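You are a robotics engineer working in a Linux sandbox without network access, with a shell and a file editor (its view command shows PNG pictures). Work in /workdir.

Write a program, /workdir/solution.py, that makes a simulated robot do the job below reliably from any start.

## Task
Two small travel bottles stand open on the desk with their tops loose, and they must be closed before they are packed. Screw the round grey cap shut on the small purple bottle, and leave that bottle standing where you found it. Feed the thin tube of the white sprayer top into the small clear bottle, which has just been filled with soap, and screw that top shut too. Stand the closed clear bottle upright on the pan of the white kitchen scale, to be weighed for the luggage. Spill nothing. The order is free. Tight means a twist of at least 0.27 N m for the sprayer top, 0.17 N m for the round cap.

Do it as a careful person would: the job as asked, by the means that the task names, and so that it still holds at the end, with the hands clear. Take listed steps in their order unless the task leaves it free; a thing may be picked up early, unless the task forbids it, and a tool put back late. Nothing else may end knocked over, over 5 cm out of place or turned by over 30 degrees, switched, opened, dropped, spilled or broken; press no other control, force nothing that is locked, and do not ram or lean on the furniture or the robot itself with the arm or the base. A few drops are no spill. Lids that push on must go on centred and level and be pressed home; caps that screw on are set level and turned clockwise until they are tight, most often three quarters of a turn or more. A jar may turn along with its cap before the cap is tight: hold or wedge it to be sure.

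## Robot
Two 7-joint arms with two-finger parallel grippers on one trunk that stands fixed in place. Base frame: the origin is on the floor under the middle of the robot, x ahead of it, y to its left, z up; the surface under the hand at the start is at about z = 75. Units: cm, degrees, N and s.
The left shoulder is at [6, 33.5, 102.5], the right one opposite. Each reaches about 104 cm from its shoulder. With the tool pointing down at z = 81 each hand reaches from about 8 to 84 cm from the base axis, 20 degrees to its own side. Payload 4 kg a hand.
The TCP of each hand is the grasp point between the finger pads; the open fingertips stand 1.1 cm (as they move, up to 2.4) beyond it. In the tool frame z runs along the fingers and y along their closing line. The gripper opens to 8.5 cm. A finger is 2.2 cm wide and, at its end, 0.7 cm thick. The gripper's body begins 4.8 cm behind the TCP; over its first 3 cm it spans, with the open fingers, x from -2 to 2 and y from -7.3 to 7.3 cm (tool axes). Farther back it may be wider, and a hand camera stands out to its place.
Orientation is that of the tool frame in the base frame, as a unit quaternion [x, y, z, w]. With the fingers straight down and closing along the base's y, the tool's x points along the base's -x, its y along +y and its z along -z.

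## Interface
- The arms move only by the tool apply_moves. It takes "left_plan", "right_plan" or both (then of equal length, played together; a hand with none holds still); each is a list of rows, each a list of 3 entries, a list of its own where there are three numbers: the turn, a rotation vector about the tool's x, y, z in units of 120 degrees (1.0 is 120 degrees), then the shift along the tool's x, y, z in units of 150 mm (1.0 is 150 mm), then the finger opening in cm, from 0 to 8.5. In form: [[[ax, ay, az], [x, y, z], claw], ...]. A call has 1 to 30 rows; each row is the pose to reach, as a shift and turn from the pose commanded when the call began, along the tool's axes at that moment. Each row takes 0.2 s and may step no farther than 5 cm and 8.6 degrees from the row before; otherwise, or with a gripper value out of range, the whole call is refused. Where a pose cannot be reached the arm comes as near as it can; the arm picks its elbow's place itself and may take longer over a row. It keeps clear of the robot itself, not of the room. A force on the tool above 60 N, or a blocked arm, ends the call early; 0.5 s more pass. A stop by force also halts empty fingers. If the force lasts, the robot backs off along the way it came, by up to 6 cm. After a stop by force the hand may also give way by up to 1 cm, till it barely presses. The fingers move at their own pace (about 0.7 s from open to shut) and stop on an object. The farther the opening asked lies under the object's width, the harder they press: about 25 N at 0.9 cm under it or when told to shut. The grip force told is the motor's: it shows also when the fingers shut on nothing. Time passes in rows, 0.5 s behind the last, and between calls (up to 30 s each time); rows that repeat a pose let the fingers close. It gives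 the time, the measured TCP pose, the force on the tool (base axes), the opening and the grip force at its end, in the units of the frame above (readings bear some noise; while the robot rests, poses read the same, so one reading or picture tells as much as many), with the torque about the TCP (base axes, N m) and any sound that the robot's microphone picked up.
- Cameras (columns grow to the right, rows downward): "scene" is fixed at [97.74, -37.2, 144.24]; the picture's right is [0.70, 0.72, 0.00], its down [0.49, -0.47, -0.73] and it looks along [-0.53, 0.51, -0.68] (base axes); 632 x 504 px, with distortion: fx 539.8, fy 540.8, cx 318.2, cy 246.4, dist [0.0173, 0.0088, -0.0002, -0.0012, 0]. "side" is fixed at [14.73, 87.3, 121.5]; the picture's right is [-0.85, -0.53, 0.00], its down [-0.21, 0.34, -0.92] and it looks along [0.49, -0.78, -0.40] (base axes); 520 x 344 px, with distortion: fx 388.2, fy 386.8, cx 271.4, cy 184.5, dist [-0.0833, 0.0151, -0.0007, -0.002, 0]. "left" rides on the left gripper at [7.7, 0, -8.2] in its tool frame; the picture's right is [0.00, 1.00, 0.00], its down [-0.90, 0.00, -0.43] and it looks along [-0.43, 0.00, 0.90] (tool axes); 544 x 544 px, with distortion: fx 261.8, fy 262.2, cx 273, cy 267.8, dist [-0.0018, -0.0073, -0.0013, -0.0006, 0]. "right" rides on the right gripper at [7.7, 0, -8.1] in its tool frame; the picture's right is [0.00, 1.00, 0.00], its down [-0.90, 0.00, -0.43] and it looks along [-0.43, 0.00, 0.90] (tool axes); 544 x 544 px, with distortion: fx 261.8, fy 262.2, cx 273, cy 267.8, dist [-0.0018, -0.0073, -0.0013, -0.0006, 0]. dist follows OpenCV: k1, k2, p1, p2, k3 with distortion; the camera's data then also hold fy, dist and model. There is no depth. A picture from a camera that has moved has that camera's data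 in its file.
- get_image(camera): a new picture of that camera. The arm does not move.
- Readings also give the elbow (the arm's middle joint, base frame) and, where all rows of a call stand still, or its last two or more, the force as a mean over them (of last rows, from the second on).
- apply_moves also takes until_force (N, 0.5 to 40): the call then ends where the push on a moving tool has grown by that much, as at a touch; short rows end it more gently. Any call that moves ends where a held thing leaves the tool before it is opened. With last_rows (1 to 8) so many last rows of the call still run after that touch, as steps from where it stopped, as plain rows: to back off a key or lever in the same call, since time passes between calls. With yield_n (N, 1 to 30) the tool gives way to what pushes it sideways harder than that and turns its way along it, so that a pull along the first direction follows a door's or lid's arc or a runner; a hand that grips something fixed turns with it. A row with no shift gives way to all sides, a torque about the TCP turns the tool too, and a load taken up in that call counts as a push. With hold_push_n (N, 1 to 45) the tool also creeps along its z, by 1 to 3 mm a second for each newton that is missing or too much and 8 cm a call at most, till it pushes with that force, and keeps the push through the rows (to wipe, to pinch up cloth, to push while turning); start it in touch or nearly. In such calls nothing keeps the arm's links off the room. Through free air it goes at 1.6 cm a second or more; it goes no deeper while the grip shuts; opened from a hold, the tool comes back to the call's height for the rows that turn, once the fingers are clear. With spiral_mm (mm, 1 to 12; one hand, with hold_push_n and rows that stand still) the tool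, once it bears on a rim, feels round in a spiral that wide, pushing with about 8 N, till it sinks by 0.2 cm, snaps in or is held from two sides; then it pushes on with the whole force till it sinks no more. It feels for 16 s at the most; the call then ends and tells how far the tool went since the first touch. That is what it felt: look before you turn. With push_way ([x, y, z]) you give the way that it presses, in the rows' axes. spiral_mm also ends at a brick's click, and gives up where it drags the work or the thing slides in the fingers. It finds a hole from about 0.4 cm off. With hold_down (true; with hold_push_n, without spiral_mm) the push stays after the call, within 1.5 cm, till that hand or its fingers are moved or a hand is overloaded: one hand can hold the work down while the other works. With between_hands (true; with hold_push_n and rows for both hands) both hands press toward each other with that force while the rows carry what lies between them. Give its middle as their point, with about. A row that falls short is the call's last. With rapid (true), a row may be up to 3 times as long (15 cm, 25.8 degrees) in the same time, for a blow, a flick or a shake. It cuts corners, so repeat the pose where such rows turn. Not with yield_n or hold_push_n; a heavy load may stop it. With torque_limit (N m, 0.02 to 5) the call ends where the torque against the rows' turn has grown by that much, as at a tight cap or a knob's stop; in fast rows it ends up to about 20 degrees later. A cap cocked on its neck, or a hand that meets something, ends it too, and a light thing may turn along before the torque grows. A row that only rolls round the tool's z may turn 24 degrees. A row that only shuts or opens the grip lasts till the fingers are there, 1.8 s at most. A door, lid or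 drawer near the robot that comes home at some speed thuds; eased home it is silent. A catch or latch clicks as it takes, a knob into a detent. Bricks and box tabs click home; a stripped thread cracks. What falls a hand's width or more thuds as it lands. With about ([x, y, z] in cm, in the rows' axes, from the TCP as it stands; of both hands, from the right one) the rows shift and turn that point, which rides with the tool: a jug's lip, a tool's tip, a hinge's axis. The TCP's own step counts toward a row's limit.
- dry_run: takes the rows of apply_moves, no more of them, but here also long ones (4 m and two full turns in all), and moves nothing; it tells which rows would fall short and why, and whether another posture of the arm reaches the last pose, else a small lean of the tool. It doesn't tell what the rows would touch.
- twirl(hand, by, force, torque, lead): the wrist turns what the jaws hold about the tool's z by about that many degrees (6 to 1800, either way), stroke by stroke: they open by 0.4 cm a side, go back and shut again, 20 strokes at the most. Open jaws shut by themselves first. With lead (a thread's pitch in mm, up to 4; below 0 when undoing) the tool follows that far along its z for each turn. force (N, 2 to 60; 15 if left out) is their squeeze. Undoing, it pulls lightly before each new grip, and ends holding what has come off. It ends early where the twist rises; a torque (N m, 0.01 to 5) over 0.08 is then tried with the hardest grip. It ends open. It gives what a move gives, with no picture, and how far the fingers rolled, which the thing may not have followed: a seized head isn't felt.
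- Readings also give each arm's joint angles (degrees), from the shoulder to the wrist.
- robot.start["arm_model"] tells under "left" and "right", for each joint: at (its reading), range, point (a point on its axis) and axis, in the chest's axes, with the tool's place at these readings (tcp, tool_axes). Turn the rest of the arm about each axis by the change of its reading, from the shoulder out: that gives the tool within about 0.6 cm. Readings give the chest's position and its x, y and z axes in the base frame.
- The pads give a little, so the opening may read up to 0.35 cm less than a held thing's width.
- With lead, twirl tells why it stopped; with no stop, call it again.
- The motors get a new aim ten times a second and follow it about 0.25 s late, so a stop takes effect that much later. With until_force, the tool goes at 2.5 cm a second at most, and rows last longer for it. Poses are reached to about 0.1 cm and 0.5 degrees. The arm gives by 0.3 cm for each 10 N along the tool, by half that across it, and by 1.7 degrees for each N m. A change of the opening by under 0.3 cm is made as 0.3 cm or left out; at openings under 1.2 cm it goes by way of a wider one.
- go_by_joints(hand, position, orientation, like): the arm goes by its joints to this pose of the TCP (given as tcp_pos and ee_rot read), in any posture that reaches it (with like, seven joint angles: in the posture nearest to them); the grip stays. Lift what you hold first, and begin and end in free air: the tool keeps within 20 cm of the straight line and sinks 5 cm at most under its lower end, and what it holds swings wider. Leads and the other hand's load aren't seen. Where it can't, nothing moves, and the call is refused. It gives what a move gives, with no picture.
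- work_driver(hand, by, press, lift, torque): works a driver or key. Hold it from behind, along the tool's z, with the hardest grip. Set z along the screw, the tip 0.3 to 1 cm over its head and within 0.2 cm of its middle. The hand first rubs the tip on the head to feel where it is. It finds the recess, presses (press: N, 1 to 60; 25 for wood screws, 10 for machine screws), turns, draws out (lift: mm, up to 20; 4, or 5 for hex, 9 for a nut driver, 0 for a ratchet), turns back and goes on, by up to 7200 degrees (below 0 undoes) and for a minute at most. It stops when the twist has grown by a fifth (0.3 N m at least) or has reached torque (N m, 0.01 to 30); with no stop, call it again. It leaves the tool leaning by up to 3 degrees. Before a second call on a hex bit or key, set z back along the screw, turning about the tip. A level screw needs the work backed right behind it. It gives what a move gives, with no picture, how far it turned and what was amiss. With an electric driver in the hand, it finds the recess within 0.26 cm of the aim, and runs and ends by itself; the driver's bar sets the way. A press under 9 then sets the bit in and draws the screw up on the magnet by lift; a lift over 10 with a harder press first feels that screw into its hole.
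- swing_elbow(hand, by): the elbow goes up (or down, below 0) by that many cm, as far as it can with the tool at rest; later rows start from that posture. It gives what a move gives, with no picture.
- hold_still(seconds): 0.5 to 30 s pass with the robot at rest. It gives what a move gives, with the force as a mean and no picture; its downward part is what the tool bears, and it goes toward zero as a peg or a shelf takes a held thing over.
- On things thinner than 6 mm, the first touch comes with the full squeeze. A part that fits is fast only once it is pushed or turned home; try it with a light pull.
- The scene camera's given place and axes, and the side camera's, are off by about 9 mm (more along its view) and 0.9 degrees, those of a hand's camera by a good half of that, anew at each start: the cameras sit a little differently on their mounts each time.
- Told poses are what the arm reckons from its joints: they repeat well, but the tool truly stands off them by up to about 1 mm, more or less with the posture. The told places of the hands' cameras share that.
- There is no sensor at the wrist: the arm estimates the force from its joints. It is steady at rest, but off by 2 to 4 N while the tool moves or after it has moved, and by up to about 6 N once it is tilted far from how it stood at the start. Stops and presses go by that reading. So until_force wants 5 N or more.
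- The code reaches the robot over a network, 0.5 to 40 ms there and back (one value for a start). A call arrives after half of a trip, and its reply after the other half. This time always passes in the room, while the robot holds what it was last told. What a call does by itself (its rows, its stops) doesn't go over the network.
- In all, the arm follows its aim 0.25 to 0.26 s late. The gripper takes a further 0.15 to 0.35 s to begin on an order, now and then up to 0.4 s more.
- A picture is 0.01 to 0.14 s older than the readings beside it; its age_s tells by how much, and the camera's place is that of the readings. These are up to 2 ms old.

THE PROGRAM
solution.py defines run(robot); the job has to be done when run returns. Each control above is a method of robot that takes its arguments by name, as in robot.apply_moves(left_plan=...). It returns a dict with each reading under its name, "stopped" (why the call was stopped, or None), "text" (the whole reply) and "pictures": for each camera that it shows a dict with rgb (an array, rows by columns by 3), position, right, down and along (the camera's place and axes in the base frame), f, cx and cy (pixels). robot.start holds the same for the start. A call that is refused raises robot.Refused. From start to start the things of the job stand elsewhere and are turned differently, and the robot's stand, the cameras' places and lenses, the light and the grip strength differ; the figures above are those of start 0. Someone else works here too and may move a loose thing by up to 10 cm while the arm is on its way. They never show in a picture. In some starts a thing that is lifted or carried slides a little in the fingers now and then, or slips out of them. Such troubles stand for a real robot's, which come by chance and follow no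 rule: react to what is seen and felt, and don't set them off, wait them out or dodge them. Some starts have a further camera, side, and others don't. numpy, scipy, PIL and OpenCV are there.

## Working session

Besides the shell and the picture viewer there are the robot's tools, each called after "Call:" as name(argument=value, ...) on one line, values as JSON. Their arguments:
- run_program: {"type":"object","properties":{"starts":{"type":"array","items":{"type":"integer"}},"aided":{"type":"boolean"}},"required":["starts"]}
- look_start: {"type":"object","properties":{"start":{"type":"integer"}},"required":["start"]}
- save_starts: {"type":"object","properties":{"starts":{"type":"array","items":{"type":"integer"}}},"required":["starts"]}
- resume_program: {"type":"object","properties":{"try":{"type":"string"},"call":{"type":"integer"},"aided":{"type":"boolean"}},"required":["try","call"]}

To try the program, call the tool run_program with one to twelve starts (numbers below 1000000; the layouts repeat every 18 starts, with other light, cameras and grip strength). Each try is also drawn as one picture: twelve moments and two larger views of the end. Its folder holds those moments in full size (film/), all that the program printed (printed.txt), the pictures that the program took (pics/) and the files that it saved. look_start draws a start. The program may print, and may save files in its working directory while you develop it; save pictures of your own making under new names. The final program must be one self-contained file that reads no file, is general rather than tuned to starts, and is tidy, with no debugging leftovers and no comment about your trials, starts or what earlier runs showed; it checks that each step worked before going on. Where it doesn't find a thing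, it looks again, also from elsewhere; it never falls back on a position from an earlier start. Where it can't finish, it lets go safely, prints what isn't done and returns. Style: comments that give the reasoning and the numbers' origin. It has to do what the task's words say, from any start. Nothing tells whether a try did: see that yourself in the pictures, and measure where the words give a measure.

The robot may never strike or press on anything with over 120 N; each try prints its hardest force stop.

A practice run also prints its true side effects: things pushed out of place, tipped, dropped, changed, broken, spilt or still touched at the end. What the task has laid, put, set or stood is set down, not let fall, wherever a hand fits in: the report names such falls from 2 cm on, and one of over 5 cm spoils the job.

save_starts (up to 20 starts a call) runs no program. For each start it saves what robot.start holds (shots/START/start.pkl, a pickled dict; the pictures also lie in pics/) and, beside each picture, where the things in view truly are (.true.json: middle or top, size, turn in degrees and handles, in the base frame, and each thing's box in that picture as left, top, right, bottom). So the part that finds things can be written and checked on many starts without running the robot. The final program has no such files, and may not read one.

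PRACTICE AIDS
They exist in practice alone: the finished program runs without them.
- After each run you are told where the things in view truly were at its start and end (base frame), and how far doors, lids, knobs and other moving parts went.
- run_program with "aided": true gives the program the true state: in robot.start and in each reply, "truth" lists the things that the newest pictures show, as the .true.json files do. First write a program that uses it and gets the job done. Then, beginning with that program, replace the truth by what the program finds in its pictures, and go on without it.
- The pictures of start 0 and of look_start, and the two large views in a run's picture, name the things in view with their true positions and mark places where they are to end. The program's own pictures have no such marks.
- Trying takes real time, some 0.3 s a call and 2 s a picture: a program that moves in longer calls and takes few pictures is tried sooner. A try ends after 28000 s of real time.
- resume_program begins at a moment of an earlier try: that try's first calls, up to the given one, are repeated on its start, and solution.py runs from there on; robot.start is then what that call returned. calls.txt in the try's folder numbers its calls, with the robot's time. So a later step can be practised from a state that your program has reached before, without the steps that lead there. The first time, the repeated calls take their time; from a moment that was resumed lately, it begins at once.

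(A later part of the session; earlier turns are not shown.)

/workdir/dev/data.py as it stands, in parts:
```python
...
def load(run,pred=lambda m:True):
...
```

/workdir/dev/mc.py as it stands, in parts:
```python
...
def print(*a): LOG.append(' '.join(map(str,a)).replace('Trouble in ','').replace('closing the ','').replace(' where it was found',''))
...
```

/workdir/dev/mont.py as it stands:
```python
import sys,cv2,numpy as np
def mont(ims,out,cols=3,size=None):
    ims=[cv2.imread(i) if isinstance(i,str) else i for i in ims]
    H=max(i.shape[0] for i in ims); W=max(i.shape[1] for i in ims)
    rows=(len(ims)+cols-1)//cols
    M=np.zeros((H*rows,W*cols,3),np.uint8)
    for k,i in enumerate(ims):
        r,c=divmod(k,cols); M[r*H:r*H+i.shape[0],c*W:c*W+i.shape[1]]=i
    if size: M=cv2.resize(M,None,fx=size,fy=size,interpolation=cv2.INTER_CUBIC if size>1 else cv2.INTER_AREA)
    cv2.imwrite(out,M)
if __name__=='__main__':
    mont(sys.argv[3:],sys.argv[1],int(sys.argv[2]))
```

View /tmp/m.png

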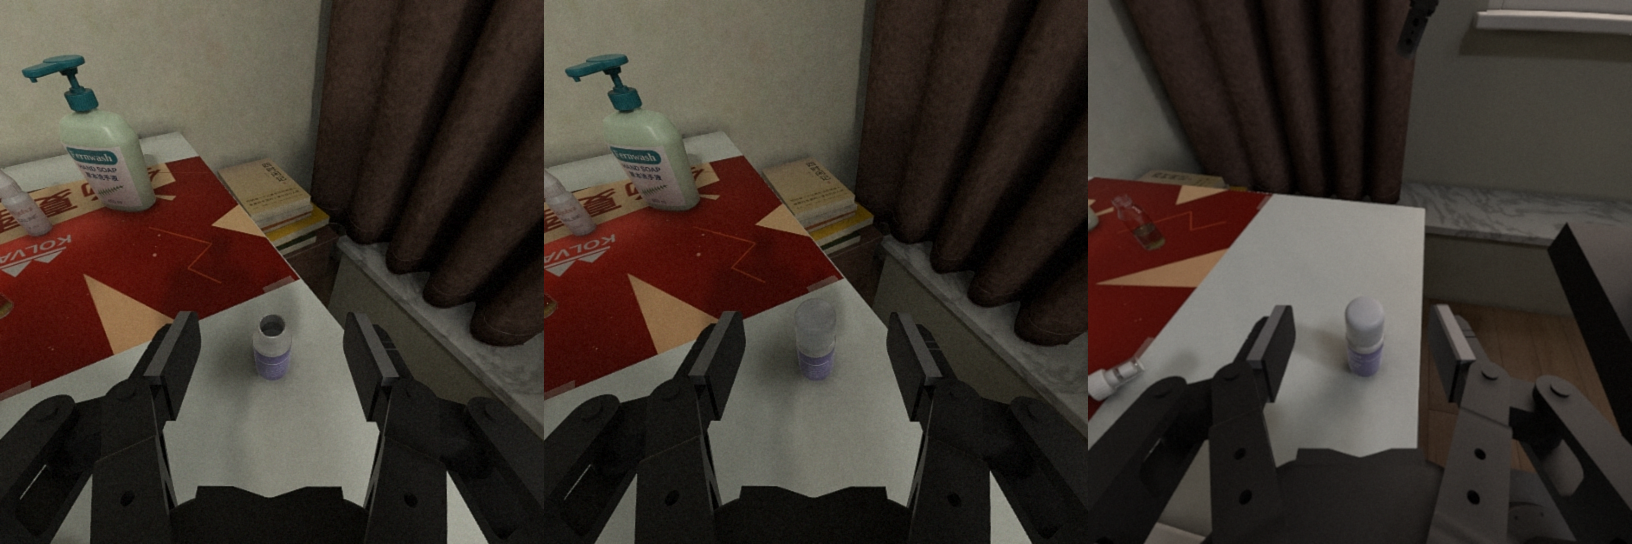

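Call:
run_program(starts=[84,85,86,87,88,89])

```text
start 84: the program ran to its end; ended at 459 s after 174 calls; force stops 0; side effects: none; picture: runs/036_start84/film.png
truly, at the start (base frame, cm): cooling lotion bottle middle [51.9, 14.8, 78.7], turned 130.0 degrees; travel spray bottle middle [76.6, 5.4, 78.9], turned -104.0 degrees; kitchen scale pan top [44.7, 29.0, 76.8], turned -90.0 degrees; kitchen scale middle [42.9, 29.0, 75.9], turned -90.0 degrees; kitchen scale tare button middle [34.3, 23.5, 76.9], slid to -0.0 (shut 0.0, open 0.2); round cap middle [47.0, -7.0, 76.5], turned -90.0 degrees; clear sprayer hood middle [61.5, -2.1, 76.1], turned -24.0 degrees; sprayer button middle [61.5, -2.2, 76.1], slid to -0.0 (shut 0.0, open 0.4); sprayer top middle [64.1, 1.7, 76.6], turned -24.0 degrees; crumpled tissue middle [77.2, 31.9, 75.7], its own corners [[70.5, 33.2, 76.0], [75.8, 25.5, 75.8], [83.8, 29.9, 75.6], [80.3, 38.6, 75.5]], 74% lying open
truly, at the end (base frame, cm): cooling lotion bottle middle [51.9, 14.8, 78.7], turned 130.0 degrees; travel spray bottle middle [44.6, 28.9, 80.7], turned -23.0 degrees; kitchen scale pan top [44.7, 29.0, 76.8], turned -90.0 degrees; clear sprayer hood middle [44.6, 28.9, 86.1], turned 13.0 degrees; sprayer button middle [44.6, 28.9, 86.3], slid to -0.0 (shut 0.0, open 0.4); sprayer top middle [44.6, 28.9, 81.6], turned 13.0 degrees; kitchen scale tare button middle [34.3, 23.5, 76.9], slid to -0.0 (shut 0.0, open 0.2); kitchen scale middle [42.9, 29.0, 75.9], turned -90.0 degrees; round cap middle [51.9, 14.8, 82.9], turned -110.0 degrees; right desk drawer middle [54.0, -0.3, 64.9], slid to 0.0 (shut 0.0, open 35.0); crumpled tissue middle [77.2, 31.9, 75.7], its own corners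 [[70.5, 33.2, 76.0], [75.8, 25.5, 75.8], [83.8, 29.9, 75.6], [80.3, 38.6, 75.5]], 74% lying open
truly, parts that move: kitchen scale tare button slides from 0 (shut) to 2 (open) mm: -0 at the start, -0 to -0 on the way, -0 at the end; sprayer button slides from 0 (shut) to 4 (open) mm: -0 at the start, -0 to -0 on the way, -0 at the end; hand soap pump slides from 0 (shut) to 13 (open) mm: -0 at the start, -0 to -0 on the way, -0 at the end; right desk drawer slides from 0 (shut) to 350 (open) mm: 0 at the start, 0 to 0 on the way, 0 at the end; laptop lid turns from 0 (shut) to 135 (open) degrees: -0 at the start, -0 to -0 on the way, -0 at the end; left desk drawer slides from 0 (shut) to 350 (open) mm: 0 at the start, 0 to 0 on the way, 0 at the end

start 85: the program ran to its end; ended at 423 s after 170 calls; force stops 0; side effects: none; picture: runs/036_start85/film.png
truly, at the start (base frame, cm): cooling lotion bottle middle [66.9, 28.1, 78.7], turned -141.0 degrees; travel spray bottle middle [78.9, -11.2, 78.9], turned -41.0 degrees; kitchen scale pan top [64.8, 40.4, 76.8], turned -90.0 degrees; round cap middle [57.0, -12.0, 76.5], turned -90.0 degrees; kitchen scale tare button middle [54.4, 34.9, 76.9], slid to -0.0 (shut 0.0, open 0.2); clear sprayer hood middle [71.5, -7.1, 76.1], turned -24.0 degrees; sprayer button middle [71.5, -7.2, 76.1], slid to -0.0 (shut 0.0, open 0.4); sprayer top middle [74.1, -3.3, 76.6], turned -24.0 degrees; kitchen scale middle [63.0, 40.4, 75.9], turned -90.0 degrees; right desk drawer middle [64.0, -5.3, 64.9], slid to 0.0 (shut 0.0, open 35.0)
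truly, at the end (base frame, cm): cooling lotion bottle middle [66.8, 28.1, 78.7], turned -146.0 degrees; travel spray bottle middle [64.9, 40.4, 80.7], turned -62.0 degrees; kitchen scale pan top [64.8, 40.4, 76.8], turned -90.0 degrees; clear sprayer hood middle [64.9, 40.4, 86.1], turned -69.0 degrees; sprayer button middle [64.9, 40.4, 86.3], slid to -0.0 (shut 0.0, open 0.4); sprayer top middle [64.9, 40.4, 81.6], turned -69.0 degrees; kitchen scale tare button middle [54.4, 34.9, 76.9], slid to -0.0 (shut 0.0, open 0.2); kitchen scale middle [63.0, 40.4, 75.9], turned -90.0 degrees; round cap middle [66.8, 28.1, 82.9], turned 35.0 degrees; left desk drawer middle [64.0, 59.6, 64.9], slid to 0.0 (shut 0.0, open 35.0); tissue middle [85.8, 47.9, 75.4], its own corners [[81.0, 57.9, 75.0], [77.9, 39.3, 75.4], [83.8, 46.2, 76.1], [94.7, 55.4, 75.1]], 85% lying open; crumpled tissue middle [87.2, 26.9, 75.7], its own corners [[80.5, 28.2, 76.0], [85.8, 20.4, 75.8], [93.8, 24.9, 75.6], [90.3, 33.6, 75.5]], 74% lying open; pocket tissue pack middle [81.8, 65.2, 76.1], turned 10.0 degrees; hair tie middle [93.5, 36.5, 75.2]
truly, parts that move: kitchen scale tare button slides from 0 (shut) to 2 (open) mm: -0 at the start, -0 to -0 on the way, -0 at the end; sprayer button slides from 0 (shut) to 4 (open) mm: -0 at the start, -0 to -0 on the way, -0 at the end; right desk drawer slides from 0 (shut) to 350 (open) mm: 0 at the start, 0 to 0 on the way, 0 at the end; left desk drawer slides from 0 (shut) to 350 (open) mm: 0 at the start, 0 to 0 on the way, 0 at the end; laptop lid turns from 0 (shut) to 135 (open) degrees: -0 at the start, -0 to -0 on the way, -0 at the end; hand soap pump slides from 0 (shut) to 13 (open) mm: -0 at the start, -0 to -0 on the way, -0 at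 the end

start 86: the program ran to its end; ended at 712 s after 318 calls; force stops 0; side effects: none; picture: runs/036_start86/film.png
truly, at the start (base frame, cm): cooling lotion bottle middle [62.7, -18.2, 78.7], turned -78.0 degrees; travel spray bottle middle [74.6, -29.0, 78.9], turned -109.0 degrees; kitchen scale pan top [59.8, 10.1, 76.8], turned -90.0 degrees; kitchen scale tare button middle [49.4, 4.6, 76.9], slid to -0.0 (shut 0.0, open 0.2); kitchen scale middle [58.0, 10.1, 75.9], turned -90.0 degrees; round cap middle [52.0, -17.0, 76.5], turned -90.0 degrees; sprayer top middle [63.7, -20.6, 76.5], turned -67.0 degrees
truly, at the end (base frame, cm): cooling lotion bottle middle [62.5, -18.3, 78.7], turned -78.0 degrees; travel spray bottle middle [59.8, 10.2, 80.7], turned -65.0 degrees; kitchen scale pan top [59.8, 10.1, 76.8], turned -90.0 degrees; kitchen scale tare button middle [49.4, 4.6, 76.9], slid to -0.0 (shut 0.0, open 0.2); clear sprayer hood middle [59.8, 10.2, 86.1], turned 86.0 degrees; sprayer button middle [59.8, 10.2, 86.3], slid to -0.0 (shut 0.0, open 0.4); sprayer top middle [59.8, 10.2, 81.6], turned 86.0 degrees; kitchen scale middle [58.0, 10.1, 75.9], turned -90.0 degrees; round cap middle [62.5, -18.3, 82.9], turned 149.0 degrees; right desk drawer middle [59.0, -10.3, 64.9], slid to 0.0 (shut 0.0, open 35.0); crumpled tissue middle [82.2, 21.9, 75.7], its own corners [[75.5, 23.2, 76.0], [80.8, 15.4, 75.8], [88.8, 19.9, 75.6], [85.3, 28.6, 75.5]], 74% lying open
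truly, parts that move: kitchen scale tare button slides from 0 (shut) to 2 (open) mm: -0 at the start, -0 to -0 on the way, -0 at the end; sprayer button slides from 0 (shut) to 4 (open) mm: -0 at the start, -0 to -0 on the way, -0 at the end; left desk drawer slides from 0 (shut) to 350 (open) mm: 0 at the start, 0 to 0 on the way, 0 at the end; laptop lid turns from 0 (shut) to 135 (open) degrees: -0 at the start, -0 to -0 on the way, -0 at the end; right desk drawer slides from 0 (shut) to 350 (open) mm: 0 at the start, 0 to 0 on the way, 0 at the end; hand soap pump slides from 0 (shut) to 13 (open) mm: -0 at the start, -0 to -0 on the way, -0 at the end
Trouble in closing the clear bottle: the sprayer top is not where it was

start 87: the program ran to its end; ended at 436 s after 181 calls; force stops 0; side effects: none; picture: runs/036_start87/film.png
truly, at the start (base frame, cm): cooling lotion bottle middle [66.6, 2.3, 78.7], turned -90.0 degrees; travel spray bottle middle [86.6, -11.3, 78.9], turned -173.0 degrees; kitchen scale pan top [64.8, 13.7, 76.8], turned -90.0 degrees; round cap middle [57.0, -12.0, 76.5], turned -90.0 degrees; kitchen scale tare button middle [54.4, 8.2, 76.9], slid to -0.0 (shut 0.0, open 0.2); kitchen scale middle [63.0, 13.7, 75.9], turned -90.0 degrees; clear sprayer hood middle [71.5, -7.1, 76.1], turned -24.0 degrees; sprayer button middle [71.5, -7.2, 76.1], slid to -0.0 (shut 0.0, open 0.4); sprayer top middle [74.1, -3.3, 76.6], turned -24.0 degrees
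truly, at the end (base frame, cm): cooling lotion bottle middle [66.4, 2.3, 78.7], turned -98.0 degrees; travel spray bottle middle [64.8, 13.6, 80.7], turned -170.0 degrees; kitchen scale pan top [64.8, 13.7, 76.8], turned -90.0 degrees; kitchen scale tare button middle [54.4, 8.2, 76.9], slid to -0.0 (shut 0.0, open 0.2); clear sprayer hood middle [64.8, 13.6, 86.1], turned -70.0 degrees; sprayer button middle [64.8, 13.6, 86.3], slid to -0.0 (shut 0.0, open 0.4); sprayer top middle [64.8, 13.6, 81.6], turned -70.0 degrees; kitchen scale middle [63.0, 13.7, 75.9], turned -90.0 degrees; round cap middle [66.4, 2.3, 82.9], turned 43.0 degrees; right desk drawer middle [64.0, -5.3, 64.9], slid to 0.0 (shut 0.0, open 35.0); crumpled tissue middle [87.2, 26.9, 75.7], its own corners [[80.5, 28.2, 76.0], [85.8, 20.5, 75.8], [93.8, 24.9, 75.6], [90.3, 33.6, 75.5]], 74% lying open
truly, parts that move: kitchen scale tare button slides from 0 (shut) to 2 (open) mm: -0 at the start, -0 to -0 on the way, -0 at the end; sprayer button slides from 0 (shut) to 4 (open) mm: -0 at the start, -0 to -0 on the way, -0 at the end; right desk drawer slides from 0 (shut) to 350 (open) mm: 0 at the start, 0 to 0 on the way, 0 at the end; left desk drawer slides from 0 (shut) to 350 (open) mm: 0 at the start, 0 to 0 on the way, 0 at the end; laptop lid turns from 0 (shut) to 135 (open) degrees: -0 at the start, -0 to -0 on the way, -0 at the end; hand soap pump slides from 0 (shut) to 13 (open) mm: -0 at the start, -0 to -0 on the way, -0 at the end

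start 88: the program ran to its end; ended at 419 s after 176 calls; force stops 0; side effects: none; picture: runs/036_start88/film.png
truly, at the start (base frame, cm): cooling lotion bottle middle [41.9, 24.3, 78.7], turned 98.0 degrees; travel spray bottle middle [70.1, 7.5, 78.9], turned -62.0 degrees; kitchen scale pan top [59.8, 39.2, 76.8], turned -90.0 degrees; kitchen scale tare button middle [49.4, 33.7, 76.9], slid to -0.0 (shut 0.0, open 0.2); round cap middle [52.0, -12.0, 76.5], turned -90.0 degrees; kitchen scale middle [58.0, 39.2, 75.9], turned -90.0 degrees; clear sprayer hood middle [66.5, -7.1, 76.1], turned -24.0 degrees; sprayer button middle [66.5, -7.2, 76.1], slid to -0.0 (shut 0.0, open 0.4); sprayer top middle [69.1, -3.3, 76.6], turned -24.0 degrees
truly, at the end (base frame, cm): cooling lotion bottle middle [41.8, 24.1, 78.7], turned 88.0 degrees; travel spray bottle middle [59.7, 38.9, 80.7], turned -13.0 degrees; kitchen scale pan top [59.8, 39.2, 76.8], turned -90.0 degrees; clear sprayer hood middle [59.7, 38.9, 86.1], turned 29.0 degrees; sprayer button middle [59.7, 38.9, 86.3], slid to -0.0 (shut 0.0, open 0.4); sprayer top middle [59.7, 38.9, 81.6], turned 29.0 degrees; kitchen scale tare button middle [49.4, 33.7, 76.9], slid to -0.0 (shut 0.0, open 0.2); kitchen scale middle [58.0, 39.2, 75.9], turned -90.0 degrees; round cap middle [41.8, 24.1, 82.9], turned 71.0 degrees; tissue middle [80.8, 47.9, 75.4], its own corners [[76.0, 57.9, 75.0], [72.9, 39.3, 75.4], [78.8, 46.2, 76.1], [89.7, 55.4, 75.1]], 85% lying open; crumpled tissue middle [82.2, 26.9, 75.7], its own corners [[75.5, 28.2, 76.0], [80.8, 20.4, 75.8], [88.8, 24.9, 75.6], [85.3, 33.6, 75.5]], 74% lying open; pocket tissue pack middle [76.8, 65.2, 76.1], turned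 10.0 degrees; hair tie middle [88.5, 36.5, 75.2]
truly, parts that move: kitchen scale tare button slides from 0 (shut) to 2 (open) mm: -0 at the start, -0 to -0 on the way, -0 at the end; sprayer button slides from 0 (shut) to 4 (open) mm: -0 at the start, -0 to -0 on the way, -0 at the end; right desk drawer slides from 0 (shut) to 350 (open) mm: 0 at the start, 0 to 0 on the way, 0 at the end; laptop lid turns from 0 (shut) to 135 (open) degrees: -0 at the start, -0 to -0 on the way, -0 at the end; hand soap pump slides from 0 (shut) to 13 (open) mm: -0 at the start, -0 to -0 on the way, -0 at the end; left desk drawer slides from 0 (shut) to 350 (open) mm: 0 at the start, 0 to 0 on the way, 0 at the end

start 89: the program ran to its end; ended at 452 s after 185 calls; force stops 0; side effects: none; picture: runs/036_start89/film.png
truly, at the start (base frame, cm): cooling lotion bottle middle [42.8, 19.9, 78.7], turned 51.0 degrees; travel spray bottle middle [74.6, -5.6, 78.9], turned -100.0 degrees; kitchen scale pan top [59.8, 30.3, 76.8], turned -90.0 degrees; kitchen scale tare button middle [49.4, 24.8, 76.9], slid to -0.0 (shut 0.0, open 0.2); round cap middle [52.0, -12.0, 76.5], turned -90.0 degrees; kitchen scale middle [58.0, 30.3, 75.9], turned -90.0 degrees; clear sprayer hood middle [66.5, -7.1, 76.1], turned -24.0 degrees; sprayer button middle [66.5, -7.2, 76.1], slid to -0.0 (shut 0.0, open 0.4); sprayer top middle [69.1, -3.3, 76.6], turned -24.0 degrees; right desk drawer middle [59.0, -5.3, 64.9], slid to 0.0 (shut 0.0, open 35.0); hand soap pump middle [92.6, -23.6, 93.7], slid to -0.0 (shut 0.0, open 1.3); crumpled tissue middle [82.2, 26.9, 75.7], its own corners [[75.5, 28.2, 76.0], [80.8, 20.5, 75.8], [88.8, 24.9, 75.6], [85.3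, 33.6, 75.5]], 74% lying open; hand soap bottle collar middle [93.4, -24.3, 83.6], turned -132.0 degrees
truly, at the end (base frame, cm): cooling lotion bottle middle [42.6, 19.9, 78.7], turned 41.0 degrees; travel spray bottle middle [59.9, 30.3, 80.7], turned -109.0 degrees; kitchen scale pan top [59.8, 30.3, 76.8], turned -90.0 degrees; clear sprayer hood middle [59.9, 30.3, 86.1], turned -101.0 degrees; sprayer button middle [59.9, 30.3, 86.3], slid to -0.0 (shut 0.0, open 0.4); sprayer top middle [59.9, 30.3, 81.6], turned -101.0 degrees; round cap middle [42.6, 19.9, 82.9], turned 71.0 degrees; kitchen scale tare button middle [49.4, 24.8, 76.9], slid to -0.0 (shut 0.0, open 0.2); kitchen scale middle [58.0, 30.3, 75.9], turned -90.0 degrees; crumpled tissue middle [82.2, 26.9, 75.7], its own corners [[75.5, 28.2, 76.0], [80.8, 20.5, 75.8], [88.8, 24.9, 75.6], [85.3, 33.6, 75.5]], 74% lying open; tissue middle [80.8, 48.0, 75.4], its own corners [[76.0, 57.9, 75.0], [72.9, 39.3, 75.4], [78.8, 46.2, 76.1], [89.7, 55.4, 75.1]], 85% lying open; left desk drawer middle [59.0, 59.6, 64.9], slid to 0.0 (shut 0.0, open 35.0); hair tie middle [88.5, 36.5, 75.2]
truly, parts that move: kitchen scale tare button slides from 0 (shut) to 2 (open) mm: -0 at the start, -0 to -0 on the way, -0 at the end; sprayer button slides from 0 (shut) to 4 (open) mm: -0 at the start, -0 to -0 on the way, -0 at the end; right desk drawer slides from 0 (shut) to 350 (open) mm: 0 at the start, 0 to 0 on the way, 0 at the end; hand soap pump slides from 0 (shut) to 13 (open) mm: -0 at the start, -0 to -0 on the way, -0 at the end; left desk drawer slides from 0 (shut) to 350 (open) mm: 0 at the start, 0 to 0 on the way, 0 at the end; laptop lid turns from 0 (shut) to 135 (open) degrees: -0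 at the start, -0 to -0 on the way, -0 at the end; lamp neck turns from -25 (shut) to 20 (open) degrees: 0 at the start, 0 to 0 on the way, 0 at the end; lamp head turns from -30 (shut) to 45 (open) degrees: 0 at the start, 0 to 0 on the way, 0 at the end
```

View /workdir/runs/036_start86/film.png

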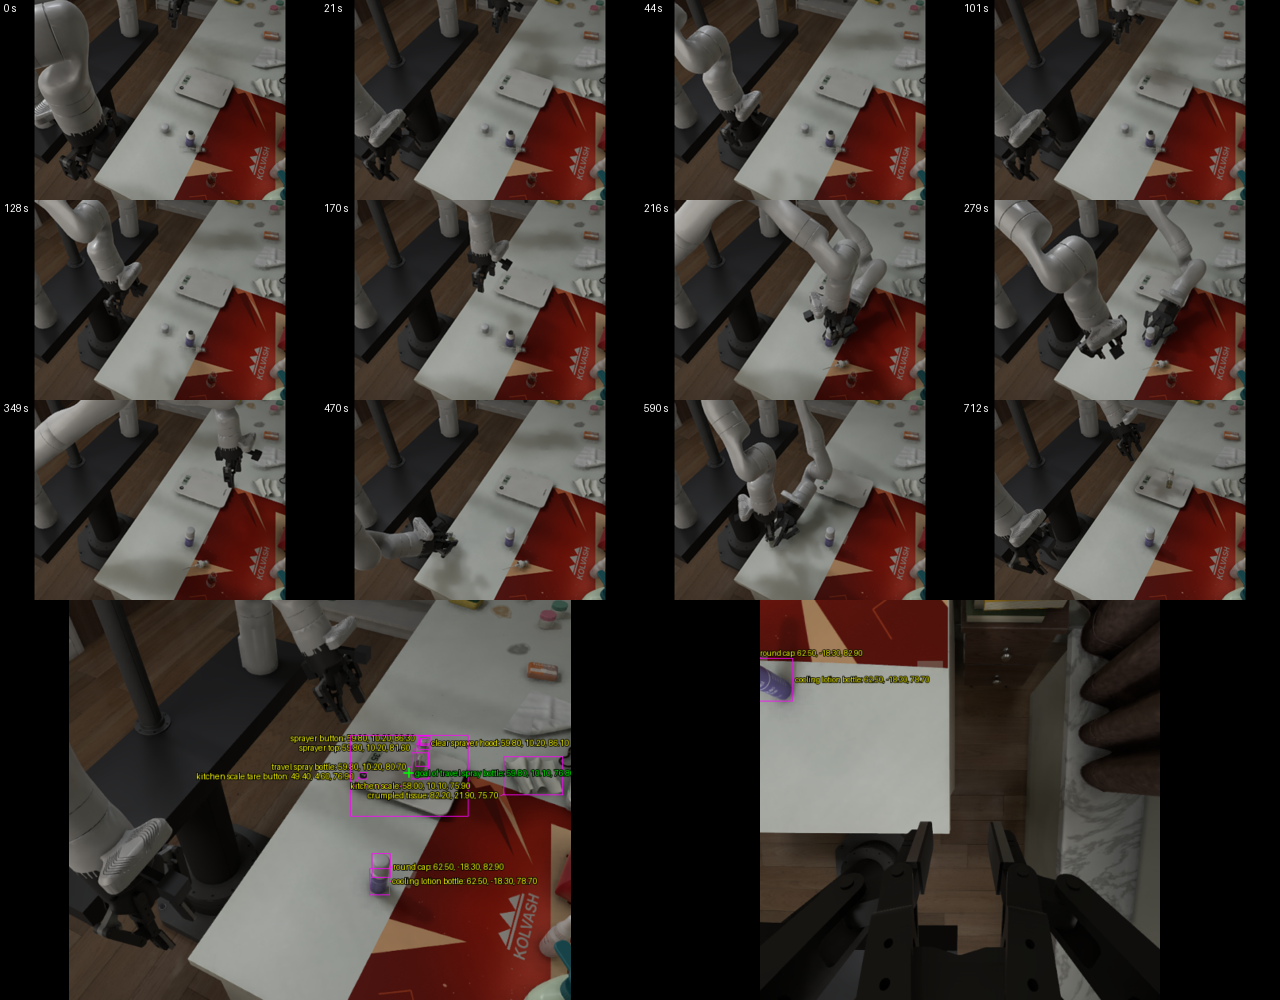

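```bash
cd /workdir; ls runs/036_start86/pics | grep png | tr '\n' ' '; awk '{printf "%s:%s:%s ", $1,$2,substr($4,1,3)}' runs/036_start86/calls.txt | cut -c350-4200
```

```text
000_left.png 000_right.png 000_scene.png 000_side.png 009_left.png 012_left.png 015_left.png 017_left.png 020_left.png 022_left.png 029_right.png 033_right.png 035_right.png 037_right.png 040_right.png 042_right.png 049_left.png 056_left.png 058_left.png 062_left.png 064_left.png 066_left.png 069_left.png 075_right.png 081_right.png 083_right.png 087_right.png 089_right.png 091_right.png 094_right.png 102_left.png 104_left.png 106_left.png 109_left.png 112_right.png 115_right.png 117_right.png 124_right.png 125_left.png 148_left.png 153_left.png 155_left.png 162_left.png 165_left.png 167_left.png 169_left.png 171_left.png 173_left.png 180_right.png 183_right.png 185_right.png 188_right.png 190_right.png 192_right.png 198_left.png 203_left.png 205_left.png 208_left.png 210_left.png 213_left.png 215_left.png 220_right.png 226_right.png 228_right.png 231_right.png 233_right.png 235_right.png 237_right.png 242_right.png 244_right.png 246_right.png 248_right.png 252_right.png 259_right.png 265_right.png 267_right.png 269_right.png 279_right.png 287_left.png 289_left.png 291_left.png 293_left.png 296_right.png 298_right.png 300_right.png 308_right.png 309_left.png 312_right.png 313_left.png 352_left.png 358_left.png 363_left.png  31:59.0:go_ 32:59.0:get 33:89.5:go_ 34:92.5:go_ 35:95.5:go_ 36:98.4:go_ 37:98.5:get 38:100.7:go_ 39:103.0:go_ 40:105.1:go_ 41:107.4:go_ 42:107.5:get 43:109.7:go_ 44:109.7:get 45:111.7:go_ 46:113.5:go_ 47:113.6:get 48:116.9:go_ 49:116.9:get 50:118.3:go_ 51:118.3:get 52:119.6:go_ 53:119.6:get 54:122.1:go_ 55:124.6:go_ 56:127.6:go_ 57:130.6:go_ 58:130.6:get 59:132.8:go_ 60:135.1:go_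 61:137.2:go_ 62:139.6:go_ 63:139.6:get 64:141.6:go_ 65:141.7:get 66:143.6:go_ 67:145.5:go_ 68:145.5:get 69:148.9:go_ 70:148.9:get 71:150.3:go_ 72:150.3:get 73:151.7:go_ 74:151.7:get 75:169.7:app 76:172.2:go_ 77:174.8:go_ 78:177.6:go_ 79:180.3:go_ 80:180.3:get 81:181.7:app 82:181.7:get 83:182.9:app 84:182.9:get 85:183.7:app 86:185.1:app 87:185.1:get 88:186.5:app 89:189.2:go_ 90:189.2:get 91:190.8:app 92:190.9:get 93:192.1:app 94:192.1:get 95:193.5:app 96:195.4:app 97:198.5:go_ 98:202.6:go_ 99:203.9:app 100:203.9:get 101:204.0:get 102:204.9:app 103:209.0:app 104:216.0:twi 105:218.3:app 106:225.9:twi 107:228.0:app 108:236.1:twi 109:238.4:app 110:245.9:twi 111:248.2:app 112:261.9:twi 113:274.4:twi 114:275.7:app 115:279.1:go_ 116:282.5:go_ 117:283.8:app 118:285.5:app 119:285.5:get 120:293.6:app 121:296.5:go_ 122:299.8:go_ 123:299.9:get 124:301.5:app 125:301.5:get 126:302.7:app 127:304.0:app 128:305.1:app 129:310.0:go_ 130:314.8:go_ 131:314.8:get 132:316.9:go_ 133:318.8:go_ 134:318.8:get 135:321.2:go_ 136:321.2:get 137:323.6:go_ 138:323.6:get 139:325.0:go_ 140:325.0:get 141:327.1:go_ 142:327.2:get 143:328.7:app 144:331.7:go_ 145:334.8:go_ 146:337.4:go_ 147:340.0:go_ 148:340.1:get 149:342.1:go_ 150:344.1:go_ 151:344.1:get 152:346.4:go_ 153:346.4:get 154:349.5:go_ 155:349.5:get 156:351.7:go_ 157:351.7:get 158:353.8:go_ 159:353.8:get 160:361.1:go_ 161:364.1:go_ 162:367.0:go_ 163:370.0:go_ 164:370.0:get 165:372.3:go_ 166:374.6:go_ 167:376.8:go_ 168:379.1:go_ 169:379.1:get 170:381.2:go_ 171:381.2:get 172:383.2:go_ 173:385.1:go_ 174:385.1:get 175:388.5:go_ 176:388.5:get 177:389.7:go_ 178:389.7:get 179:391.0:go_ 180:391.0:get 181:393.5:go_ 182:396.1:go_ 183:399.0:go_ 184:402.0:go_ 185:402.0:get 186:404.2:go_ 187:406.6:go_ 188:408.7:go_ 189:411.0:go_ 190:411.0:get 191:413.2:go_ 192:413.2:get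 193:415.4:go_ 194:417.2:go_ 195:417.2:get 196:420.6:go_ 197:420.6:get 198:421.8:go_ 199:421.8:get 200:423.1:go_ 201:423.1:get 202:446.0:app 203:448.6:go_ 204:451.2:go_ 205:451.2:get 206:452.4:app 207:452.5:get 208:453.7:app 209:453.7:get 210:455.3:app 211:455.3:get 212:457.5:app 213:460.0:app 214:462.5:app 215:462.6:get 216:463.4:app 217:468.9:app 218:470.2:app 219:471.5:app 220:472.9:app 221:472.9:get 222:477.4:app 223:479.6:go_ 224:481.8:go_ 225:484.8:go_ 226:487.7:go_ 227:487.8:get 228:489.4:app 229:489.4:get 230:490.6:app 231:490.6:get 232:492.1:app 233:493.8:app 234:499.0:go_ 235:504.2:go_ 236:505.5:app 237:508.2:app 238:509.4:app 239:510.9:app 240:510.9:get 241:512.8:app 242:518.1:go_ 243:523.2:go_ 244:525.8:go_ 245:528.2:go_ 246:530.7:go_ 247:530.7:get 248:532.1:app 249:532.1:get 250:533.3:app 251:533.3:get 252:535.0:app 253:535.0:get 254:536.3:app 255:540.8:go_ 256:540.8:get 257:542.5:app 258:542.5:get 259:543.7:app 260:543.7:get 261:544.5:app 262:546.6:app 263:548.3:app 264:552.1:go_ 265:556.9:go_ 266:558.2:app 267:558.2:get 268:558.3:get 269:559.3:app 270:560.2:app 271:560.2:get 272:560.3:get 273:561.3:app 274:567.8:app 275:570.4:app 276:571.7:app 277:572.8:app 278:574.3:app 279:575.7:app 280:577.5:go_ 281:579.4:go_ 282:580.4:app 283:581.5:app 284:582.6:app 285:589.6:twi 286:591.9:app 287:599.1:twi 288:601.3:app 289:609.1:twi 290:611.5:app 291:618.7:twi 292:621.0:app 293:628.6:twi 294:630.7:app 295:638.3:twi 296:640.6:app 297:655.7:twi 298:656.8:app 299:668.4:twi 300:680.4:twi 301:681.5:app 302:684.7:go_ 303:687.9:go_ 304:689.5:app 305:692.7:app 306:695.8:app 307:695.8:get 308:696.6:app 309:699.4:app 310:700.9:app 311:70
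```

```bash
cd /workdir/runs/036_start86/pics; python /workdir/dev/mont.py /tmp/m.png 4 035_right.png 091_right.png 102_left.png 104_left.png 106_left.png 109_left.png 112_right.png 115_right.png 124_right.png 125_left.png 148_left.png 185_right.png; python - <<'E'
import cv2
m=cv2.imread('/tmp/m.png'); cv2.imwrite('/tmp/m.png',cv2.resize(m,None,fx=.85,fy=.85,interpolation=cv2.INTER_AREA))
E
cd /workdir; grep -l "" runs/*start{14,32,50,68}/printed.txt; ls shots | tr '\n' ' '
```

```text
runs/015_start14/printed.txt
0 1 10 11 12 13 14 15 16 17 2 3 4 5 6 7 8 9 
```

View /tmp/m.png

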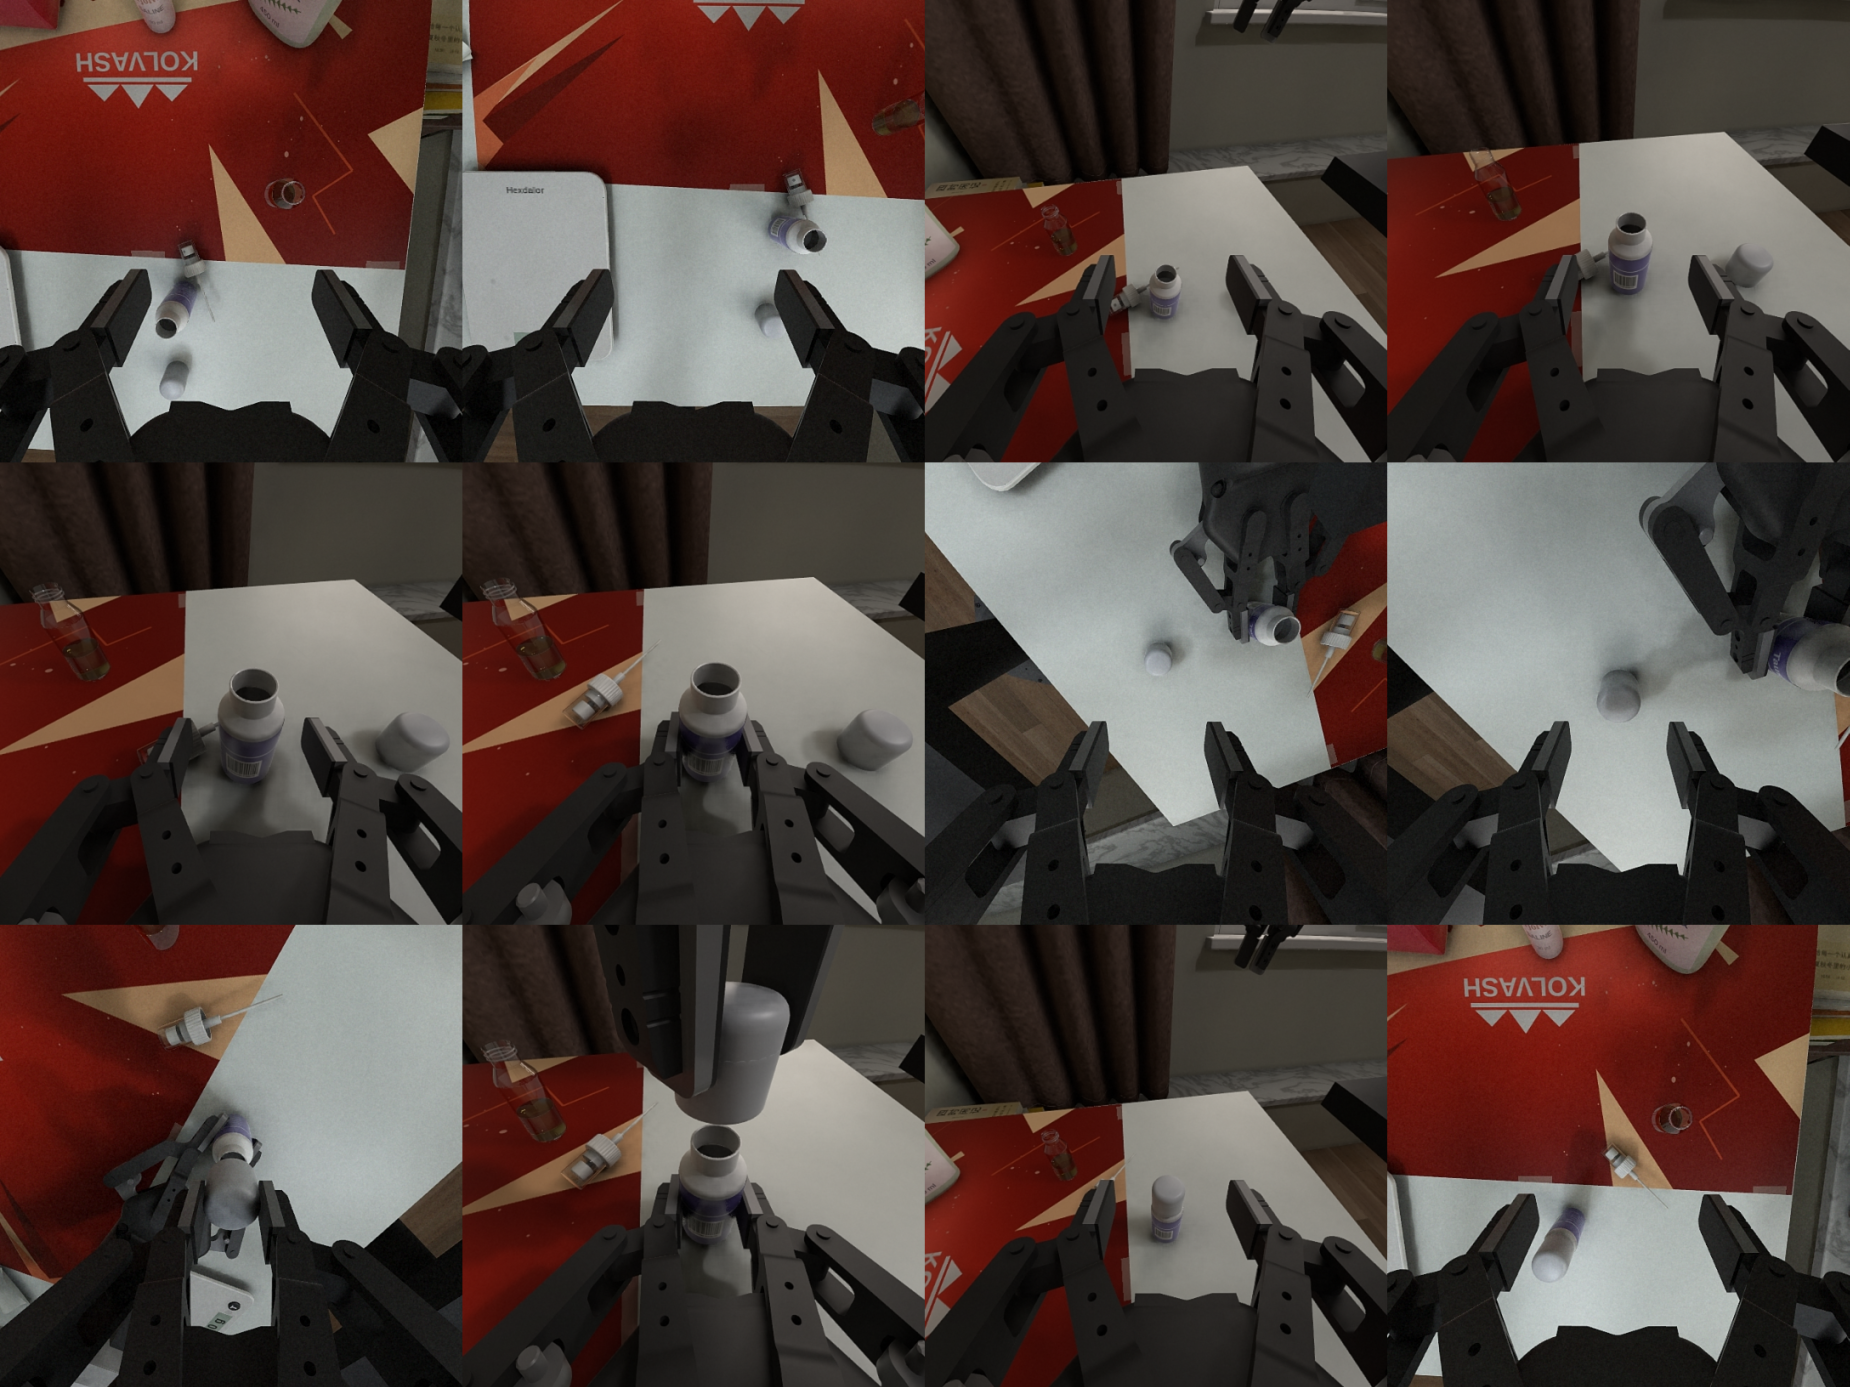

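Call:
save_starts(starts=[32,50,68,86,104])

```text
shots/32: start.pkl, pics/000_scene.true.json, pics/000_right.true.json, pics/000_left.true.json, pics/000_side.true.json
shots/50: start.pkl, pics/000_scene.true.json, pics/000_right.true.json, pics/000_left.true.json, pics/000_side.true.json
shots/68: start.pkl, pics/000_scene.true.json, pics/000_right.true.json, pics/000_left.true.json, pics/000_side.true.json
shots/86: start.pkl, pics/000_scene.true.json, pics/000_right.true.json, pics/000_left.true.json, pics/000_side.true.json
shots/104: start.pkl, pics/000_scene.true.json, pics/000_right.true.json, pics/000_left.true.json, pics/000_side.true.json
```

```bash
cd /workdir; cat dev/rp.py; cat dev/data.py; cat src/dev_tail.py; ls runs | sed 's/.*start//' | awk '{print $1%18}' | sort -n | uniq -c | tr '\n' ' '
```

```text
import sys; sys.path.insert(0,'/workdir/dev')
from data import *; from mont import mont
import time
for f in ('p0_head','p1_arm','p3a_core','p2_things'): exec(open(f'/workdir/src/{f}.py').read())
exec(open('/workdir/src/stub_eyes.py').read().split('class Eyes')[0])
exec(open('/workdir/src/p3_see.py').read())
_s=open('/workdir/dev/see.py').read(); exec(_s[_s.index('def mview'):_s.index('CAL=')])
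def note(*a): pass
def err(*a): return ''
err2=err
class N:
    def __init__(s,n): s.name=n; s.side=n
class World:
    def __init__(s,run,pred=lambda m:True):
        s.cap,s.sprayer,s.scale=Cap(),Sprayer(),Scale(); s.purple,s.clear=purple_bottle(s.cap),clear_bottle(s.sprayer)
        s.things=[s.scale,s.purple,s.clear,s.sprayer,s.cap]; s.by={t.name:t for t in s.things}
        s.eyes=Eyes(None,s.scale); s.run=run
        f=f'/tmp/cal_{run}.pkl'
        if os.path.exists(f): s.eyes.cameras=pickle.load(open(f,'rb'))
        else:
            M=load(run,lambda m:m['i']<12 and 'survey' in m['tag'])
            for c in('left','right'): s.eyes.calibrate(N(c),[mview(m) for m in M if m['cam']==c])
            pickle.dump(s.eyes.cameras,open(f,'wb'))
        s.views=[]
        for m in load(run,pred):
            v=mview(m); v.settle(*s.eyes.cameras[m['cam']]); v.i=m['i']; v.tag=m['tag']; s.views.append(v)
    def restore(s,v):
        st=v.m['state']
        for t in s.things: p=st['poses'][t.name]; t.pose=p and Pose(*p)
        for b in(s.purple,s.clear): b.capped=st['capped'][b.name]
    def true_row(s,v,t):
        p,a=true_pose(v.m['truth'],t)
        if t is s.scale: return t.row(Pose(p,np.eye(3)))
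        return np.r_[p[:2],azimuth_of(a) if t is s.sprayer else 0]
def tpose(w,v,t):
    p,a=true_pose(v.m['truth'],t); x=unit(np.cross([0.3,1,0],a)); return Pose(p,np.column_stack([x,np.cross(a,x),a]))
import pickle,glob,os,cv2,numpy as np
def load(run,pred=lambda m:True):
    M=pickle.load(open(f'/workdir/runs/{run}/meta.pkl','rb'))
    P=[p for p in sorted(glob.glob(f'/workdir/runs/{run}/pics/*.png'),key=lambda p:int(os.path.basename(p).split('_')[0])) if not os.path.basename(p).startswith('000_')]
    assert len(P)==len(M),(run,len(P),len(M))
    out=[]
    for i,(m,p) in enumerate(zip(M,P)):
        if m is None: continue
        m['i']=i; m['file']=p
        if pred(m):
            m['pic']['rgb']=cv2.imread(p)[:,:,::-1].copy(); out.append(m)
    return out
RUNS=['014_start0']+['015_start%d'%s for s in (2,3,4,5,9,11,12,14,15,16)]
NEW=['018_start18','018_start32']+['019_start%d'%s for s in range(19,31)]

# ---- development wrapper
import builtins, pickle, time, traceback
TRUTH={}; TAG=['']; META=[]
def note(*a):
    with open("log.txt","a") as f: builtins.print(*a,file=f)
def print(*a):
    note('##',*a); builtins.print(*a)
def tagof():
    import sys
    f=sys._getframe(2); names=[]
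    while f and len(names)<4:
        n=f.f_code.co_name
        if n not in('shoot','<listcomp>','call'): names.append(n)
        f=f.f_back
    return ' '.join(names[:2])
def dbg(job,holder,bottle):
    if not AIDED[0]: return ''
    job.link.robot._r and job.link.robot.take(job.link.robot._r.get_image(camera=holder.side)); META.append(None)
    A,B=(TRUTH[n] for n in (("round cap","cooling lotion bottle") if bottle is job.purple else ("sprayer top","travel spray bottle")))
    return 'rel %.0f bot %.0f tilt %d z %.1f'%(wrap(A["yaw"]-B["yaw"]),B["yaw"],B["tilt"],A["centre"][2])
AIDED=[False]
NAMES={'purple bottle':'cooling lotion bottle','clear bottle':'travel spray bottle','round cap':'round cap'}
def true_pose(T,thing):
    if thing.name=='sprayer top':
        a=unit(T['sprayer button']['axis']); return np.array(T['clear sprayer hood']['centre'])+1.9*a,a
    if thing.name=='kitchen scale': return np.array(T['kitchen scale pan']['top'])-[1.8,0,1.8],np.array([0.,0,1])
    t=T[NAMES[thing.name]]; h={'round cap':1.55,'purple bottle':3.75,'clear bottle':3.9}[thing.name]
    return np.array(t['centre'])-[0,0,h],UP
def err(thing,row):
    if not AIDED[0]: return ''
    try: p,a=true_pose(TRUTH,thing)
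    except KeyError: return '?'
    if thing.name=='kitchen scale': p=np.array(TRUTH['kitchen scale tare button']['centre'])
    return 'err %s'%(row[:2]-p[:2]).round(2)+(' %.0f'%wrap(row[2]-azimuth_of(a)) if thing.name=='sprayer top' else '')
def err2(top,bottle,pose):
    if not AIDED[0]: return ''
    p,a=true_pose(TRUTH,top); b,_=true_pose(TRUTH,bottle); e=pose.p-bottle.place-(p-b)
    return 'err %s tip %s'%(e.round(2),(e+6.65*(pose.R[:,2]-a))[:2].round(2))
class Spy:
    def state(s):
        j=s.job
        return dict(poses={t.name:t.pose and tuple(t.pose) for t in j.things},capped={b.name:b.capped for b in(j.purple,j.clear)},held={h.side:h.held and (h.held.name,tuple(h.in_hand)) for h in j.hands})
    def __init__(s,robot): s._r=robot; s.start=robot.start; s.Refused=robot.Refused; s.last=robot.start; s.n=0; s.seen={}; s.take(robot.start); s.job=None
    def take(s,r):
        for t in r.get('truth') or []: TRUTH[t['name']]=t
    def __getattr__(s,name):
        f=getattr(s._r,name)
        def call(**kw):
            try: r=f(**kw)
            except s.Refused as e:
                note('REFUSED',str(e)[:60],*[np.round(v) for k,v in kw.items() if k in('position','like')]); raise
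            s.n+=1
            if name=='get_image':
                s.take(r)
                p=r['pictures'][kw['camera']]
                META.append(dict(n=s.n,cam=kw['camera'],tag=tagof(),pic={k:v for k,v in p.items() if k!='rgb'},truth=dict(TRUTH),state=s.state(),read={k:v for k,v in s.last.items() if k not in('pictures','text','truth')}))
                if r.get('truth') and s.job: s.watch({t['name'] for t in r['truth']})
                return r
            s.last=r
            hs=[h for h in('left','right') if h+'_plan' in kw or kw.get('hand')==h]
            ex=' '.join(x for x in r['text'].split('\n') if not x.startswith(('left','right','chest','t:')))[:160]
            note('%d t%.0f'%(s.n,r['t']),name[:2],*['%s n%d p%s q%s o%.2f/%.0f F%s'%(h[0],len(kw.get(h+'_plan',[])),np.round(r[h+'_tcp_pos'],1),np.round(r[h+'_joint angles']).astype(int),r[h+'_opening'],r[h+'_finger_force'],np.round(r[h+'_wrist_force']).astype(int)) for h in hs],r['stopped'] or '',ex)
            return r
        return call
    def watch(s,names):
        j=s.job
        for th,n in((j.purple,'cooling lotion bottle'),(j.clear,'travel spray bottle'),(j.cap,'round cap'),(j.sprayer,'clear sprayer hood'),(j.scale,'kitchen scale pan')):
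            t=TRUTH.get(n)
            if not t or n not in names: continue
            p=np.array(t.get('centre') or t.get('top')); h=next((h for h in j.hands if h.held is th),None)
            key=(h.side if h else None)
            if h: p=(p-h.pose.p)@h.pose.R
            old=s.seen.get(n)
            if old and old[0]==key and np.linalg.norm(old[1]-p)<0.35: continue
            if old and old[0]==key: note('   WATCH',n,'in',key,old[1].round(2),'->',p.round(2),'tilt',t.get('tilt'),'yaw',t.get('yaw'))
            s.seen[n]=(key,p)
def run(robot):
    AIDED[0]=bool(robot.start.get('truth')); spy=Spy(robot); job=Job(spy); spy.job=job; t0=time.time()
    try: job.run()
    except Exception: print(traceback.format_exc()[-900:])
    note('END real %.0f cpu %.0f'%(time.time()-t0,time.process_time()))
    pickle.dump(META,open('meta.pkl','wb'))
      6 0       5 1       6 2       9 3       6 4       7 5       4 6       4 7       4 8       8 9       8 10       6 11       6 12       4 13       6 14       5 15       4 16       6 17 
```

```bash
cd /workdir; python - <<'E'
import json,glob
for s in (14,32,50,68,86,104):
    T={}
    for f in glob.glob(f'shots/{s}/pics/*.true.json'):
        d=json.load(open(f)); d=d if isinstance(d,list) else d.get('things',d)
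        for t in d: T[t['name']]=t
    print(s,{n[:14]:(T[n].get('centre'),T[n].get('yaw')) for n in('cooling lotion bottle','travel spray bottle','sprayer top','round cap') if n in T})
E
ls runs | awk -F start '{ if ($2%18==14) print }'
```

```text
14 {'cooling lotion': ([62.7, -18.2, 78.7], -78.0), 'travel spray b': ([74.6, -29.0, 78.9], -109.0), 'sprayer top': ([63.7, -20.6, 76.5], -67.0), 'round cap': ([52.0, -17.0, 76.5], -90.0)}
32 {'cooling lotion': ([62.7, -18.2, 78.7], -78.0), 'travel spray b': ([74.6, -29.0, 78.9], -109.0), 'sprayer top': ([63.7, -20.6, 76.5], -67.0), 'round cap': ([52.0, -17.0, 76.5], -90.0)}
50 {'cooling lotion': ([62.7, -18.2, 78.7], -78.0), 'travel spray b': ([74.6, -29.0, 78.9], -109.0), 'sprayer top': ([63.7, -20.6, 76.5], -67.0), 'round cap': ([52.0, -17.0, 76.5], -90.0)}
68 {'cooling lotion': ([62.7, -18.2, 78.7], -78.0), 'travel spray b': ([74.6, -29.0, 78.9], -109.0), 'sprayer top': ([63.7, -20.6, 76.5], -67.0), 'round cap': ([52.0, -17.0, 76.5], -90.0)}
86 {'cooling lotion': ([62.7, -18.2, 78.7], -78.0), 'travel spray b': ([74.6, -29.0, 78.9], -109.0), 'sprayer top': ([63.7, -20.6, 76.5], -67.0), 'round cap': ([52.0, -17.0, 76.5], -90.0)}
104 {'cooling lotion': ([62.7, -18.2, 78.7], -78.0), 'travel spray b': ([74.6, -29.0, 78.9], -109.0), 'sprayer top': ([63.7, -20.6, 76.5], -67.0), 'round cap': ([52.0, -17.0, 76.5], -90.0)}
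015_start14
018_start32
025_start50
029_start68
033_start930002
036_start86
```

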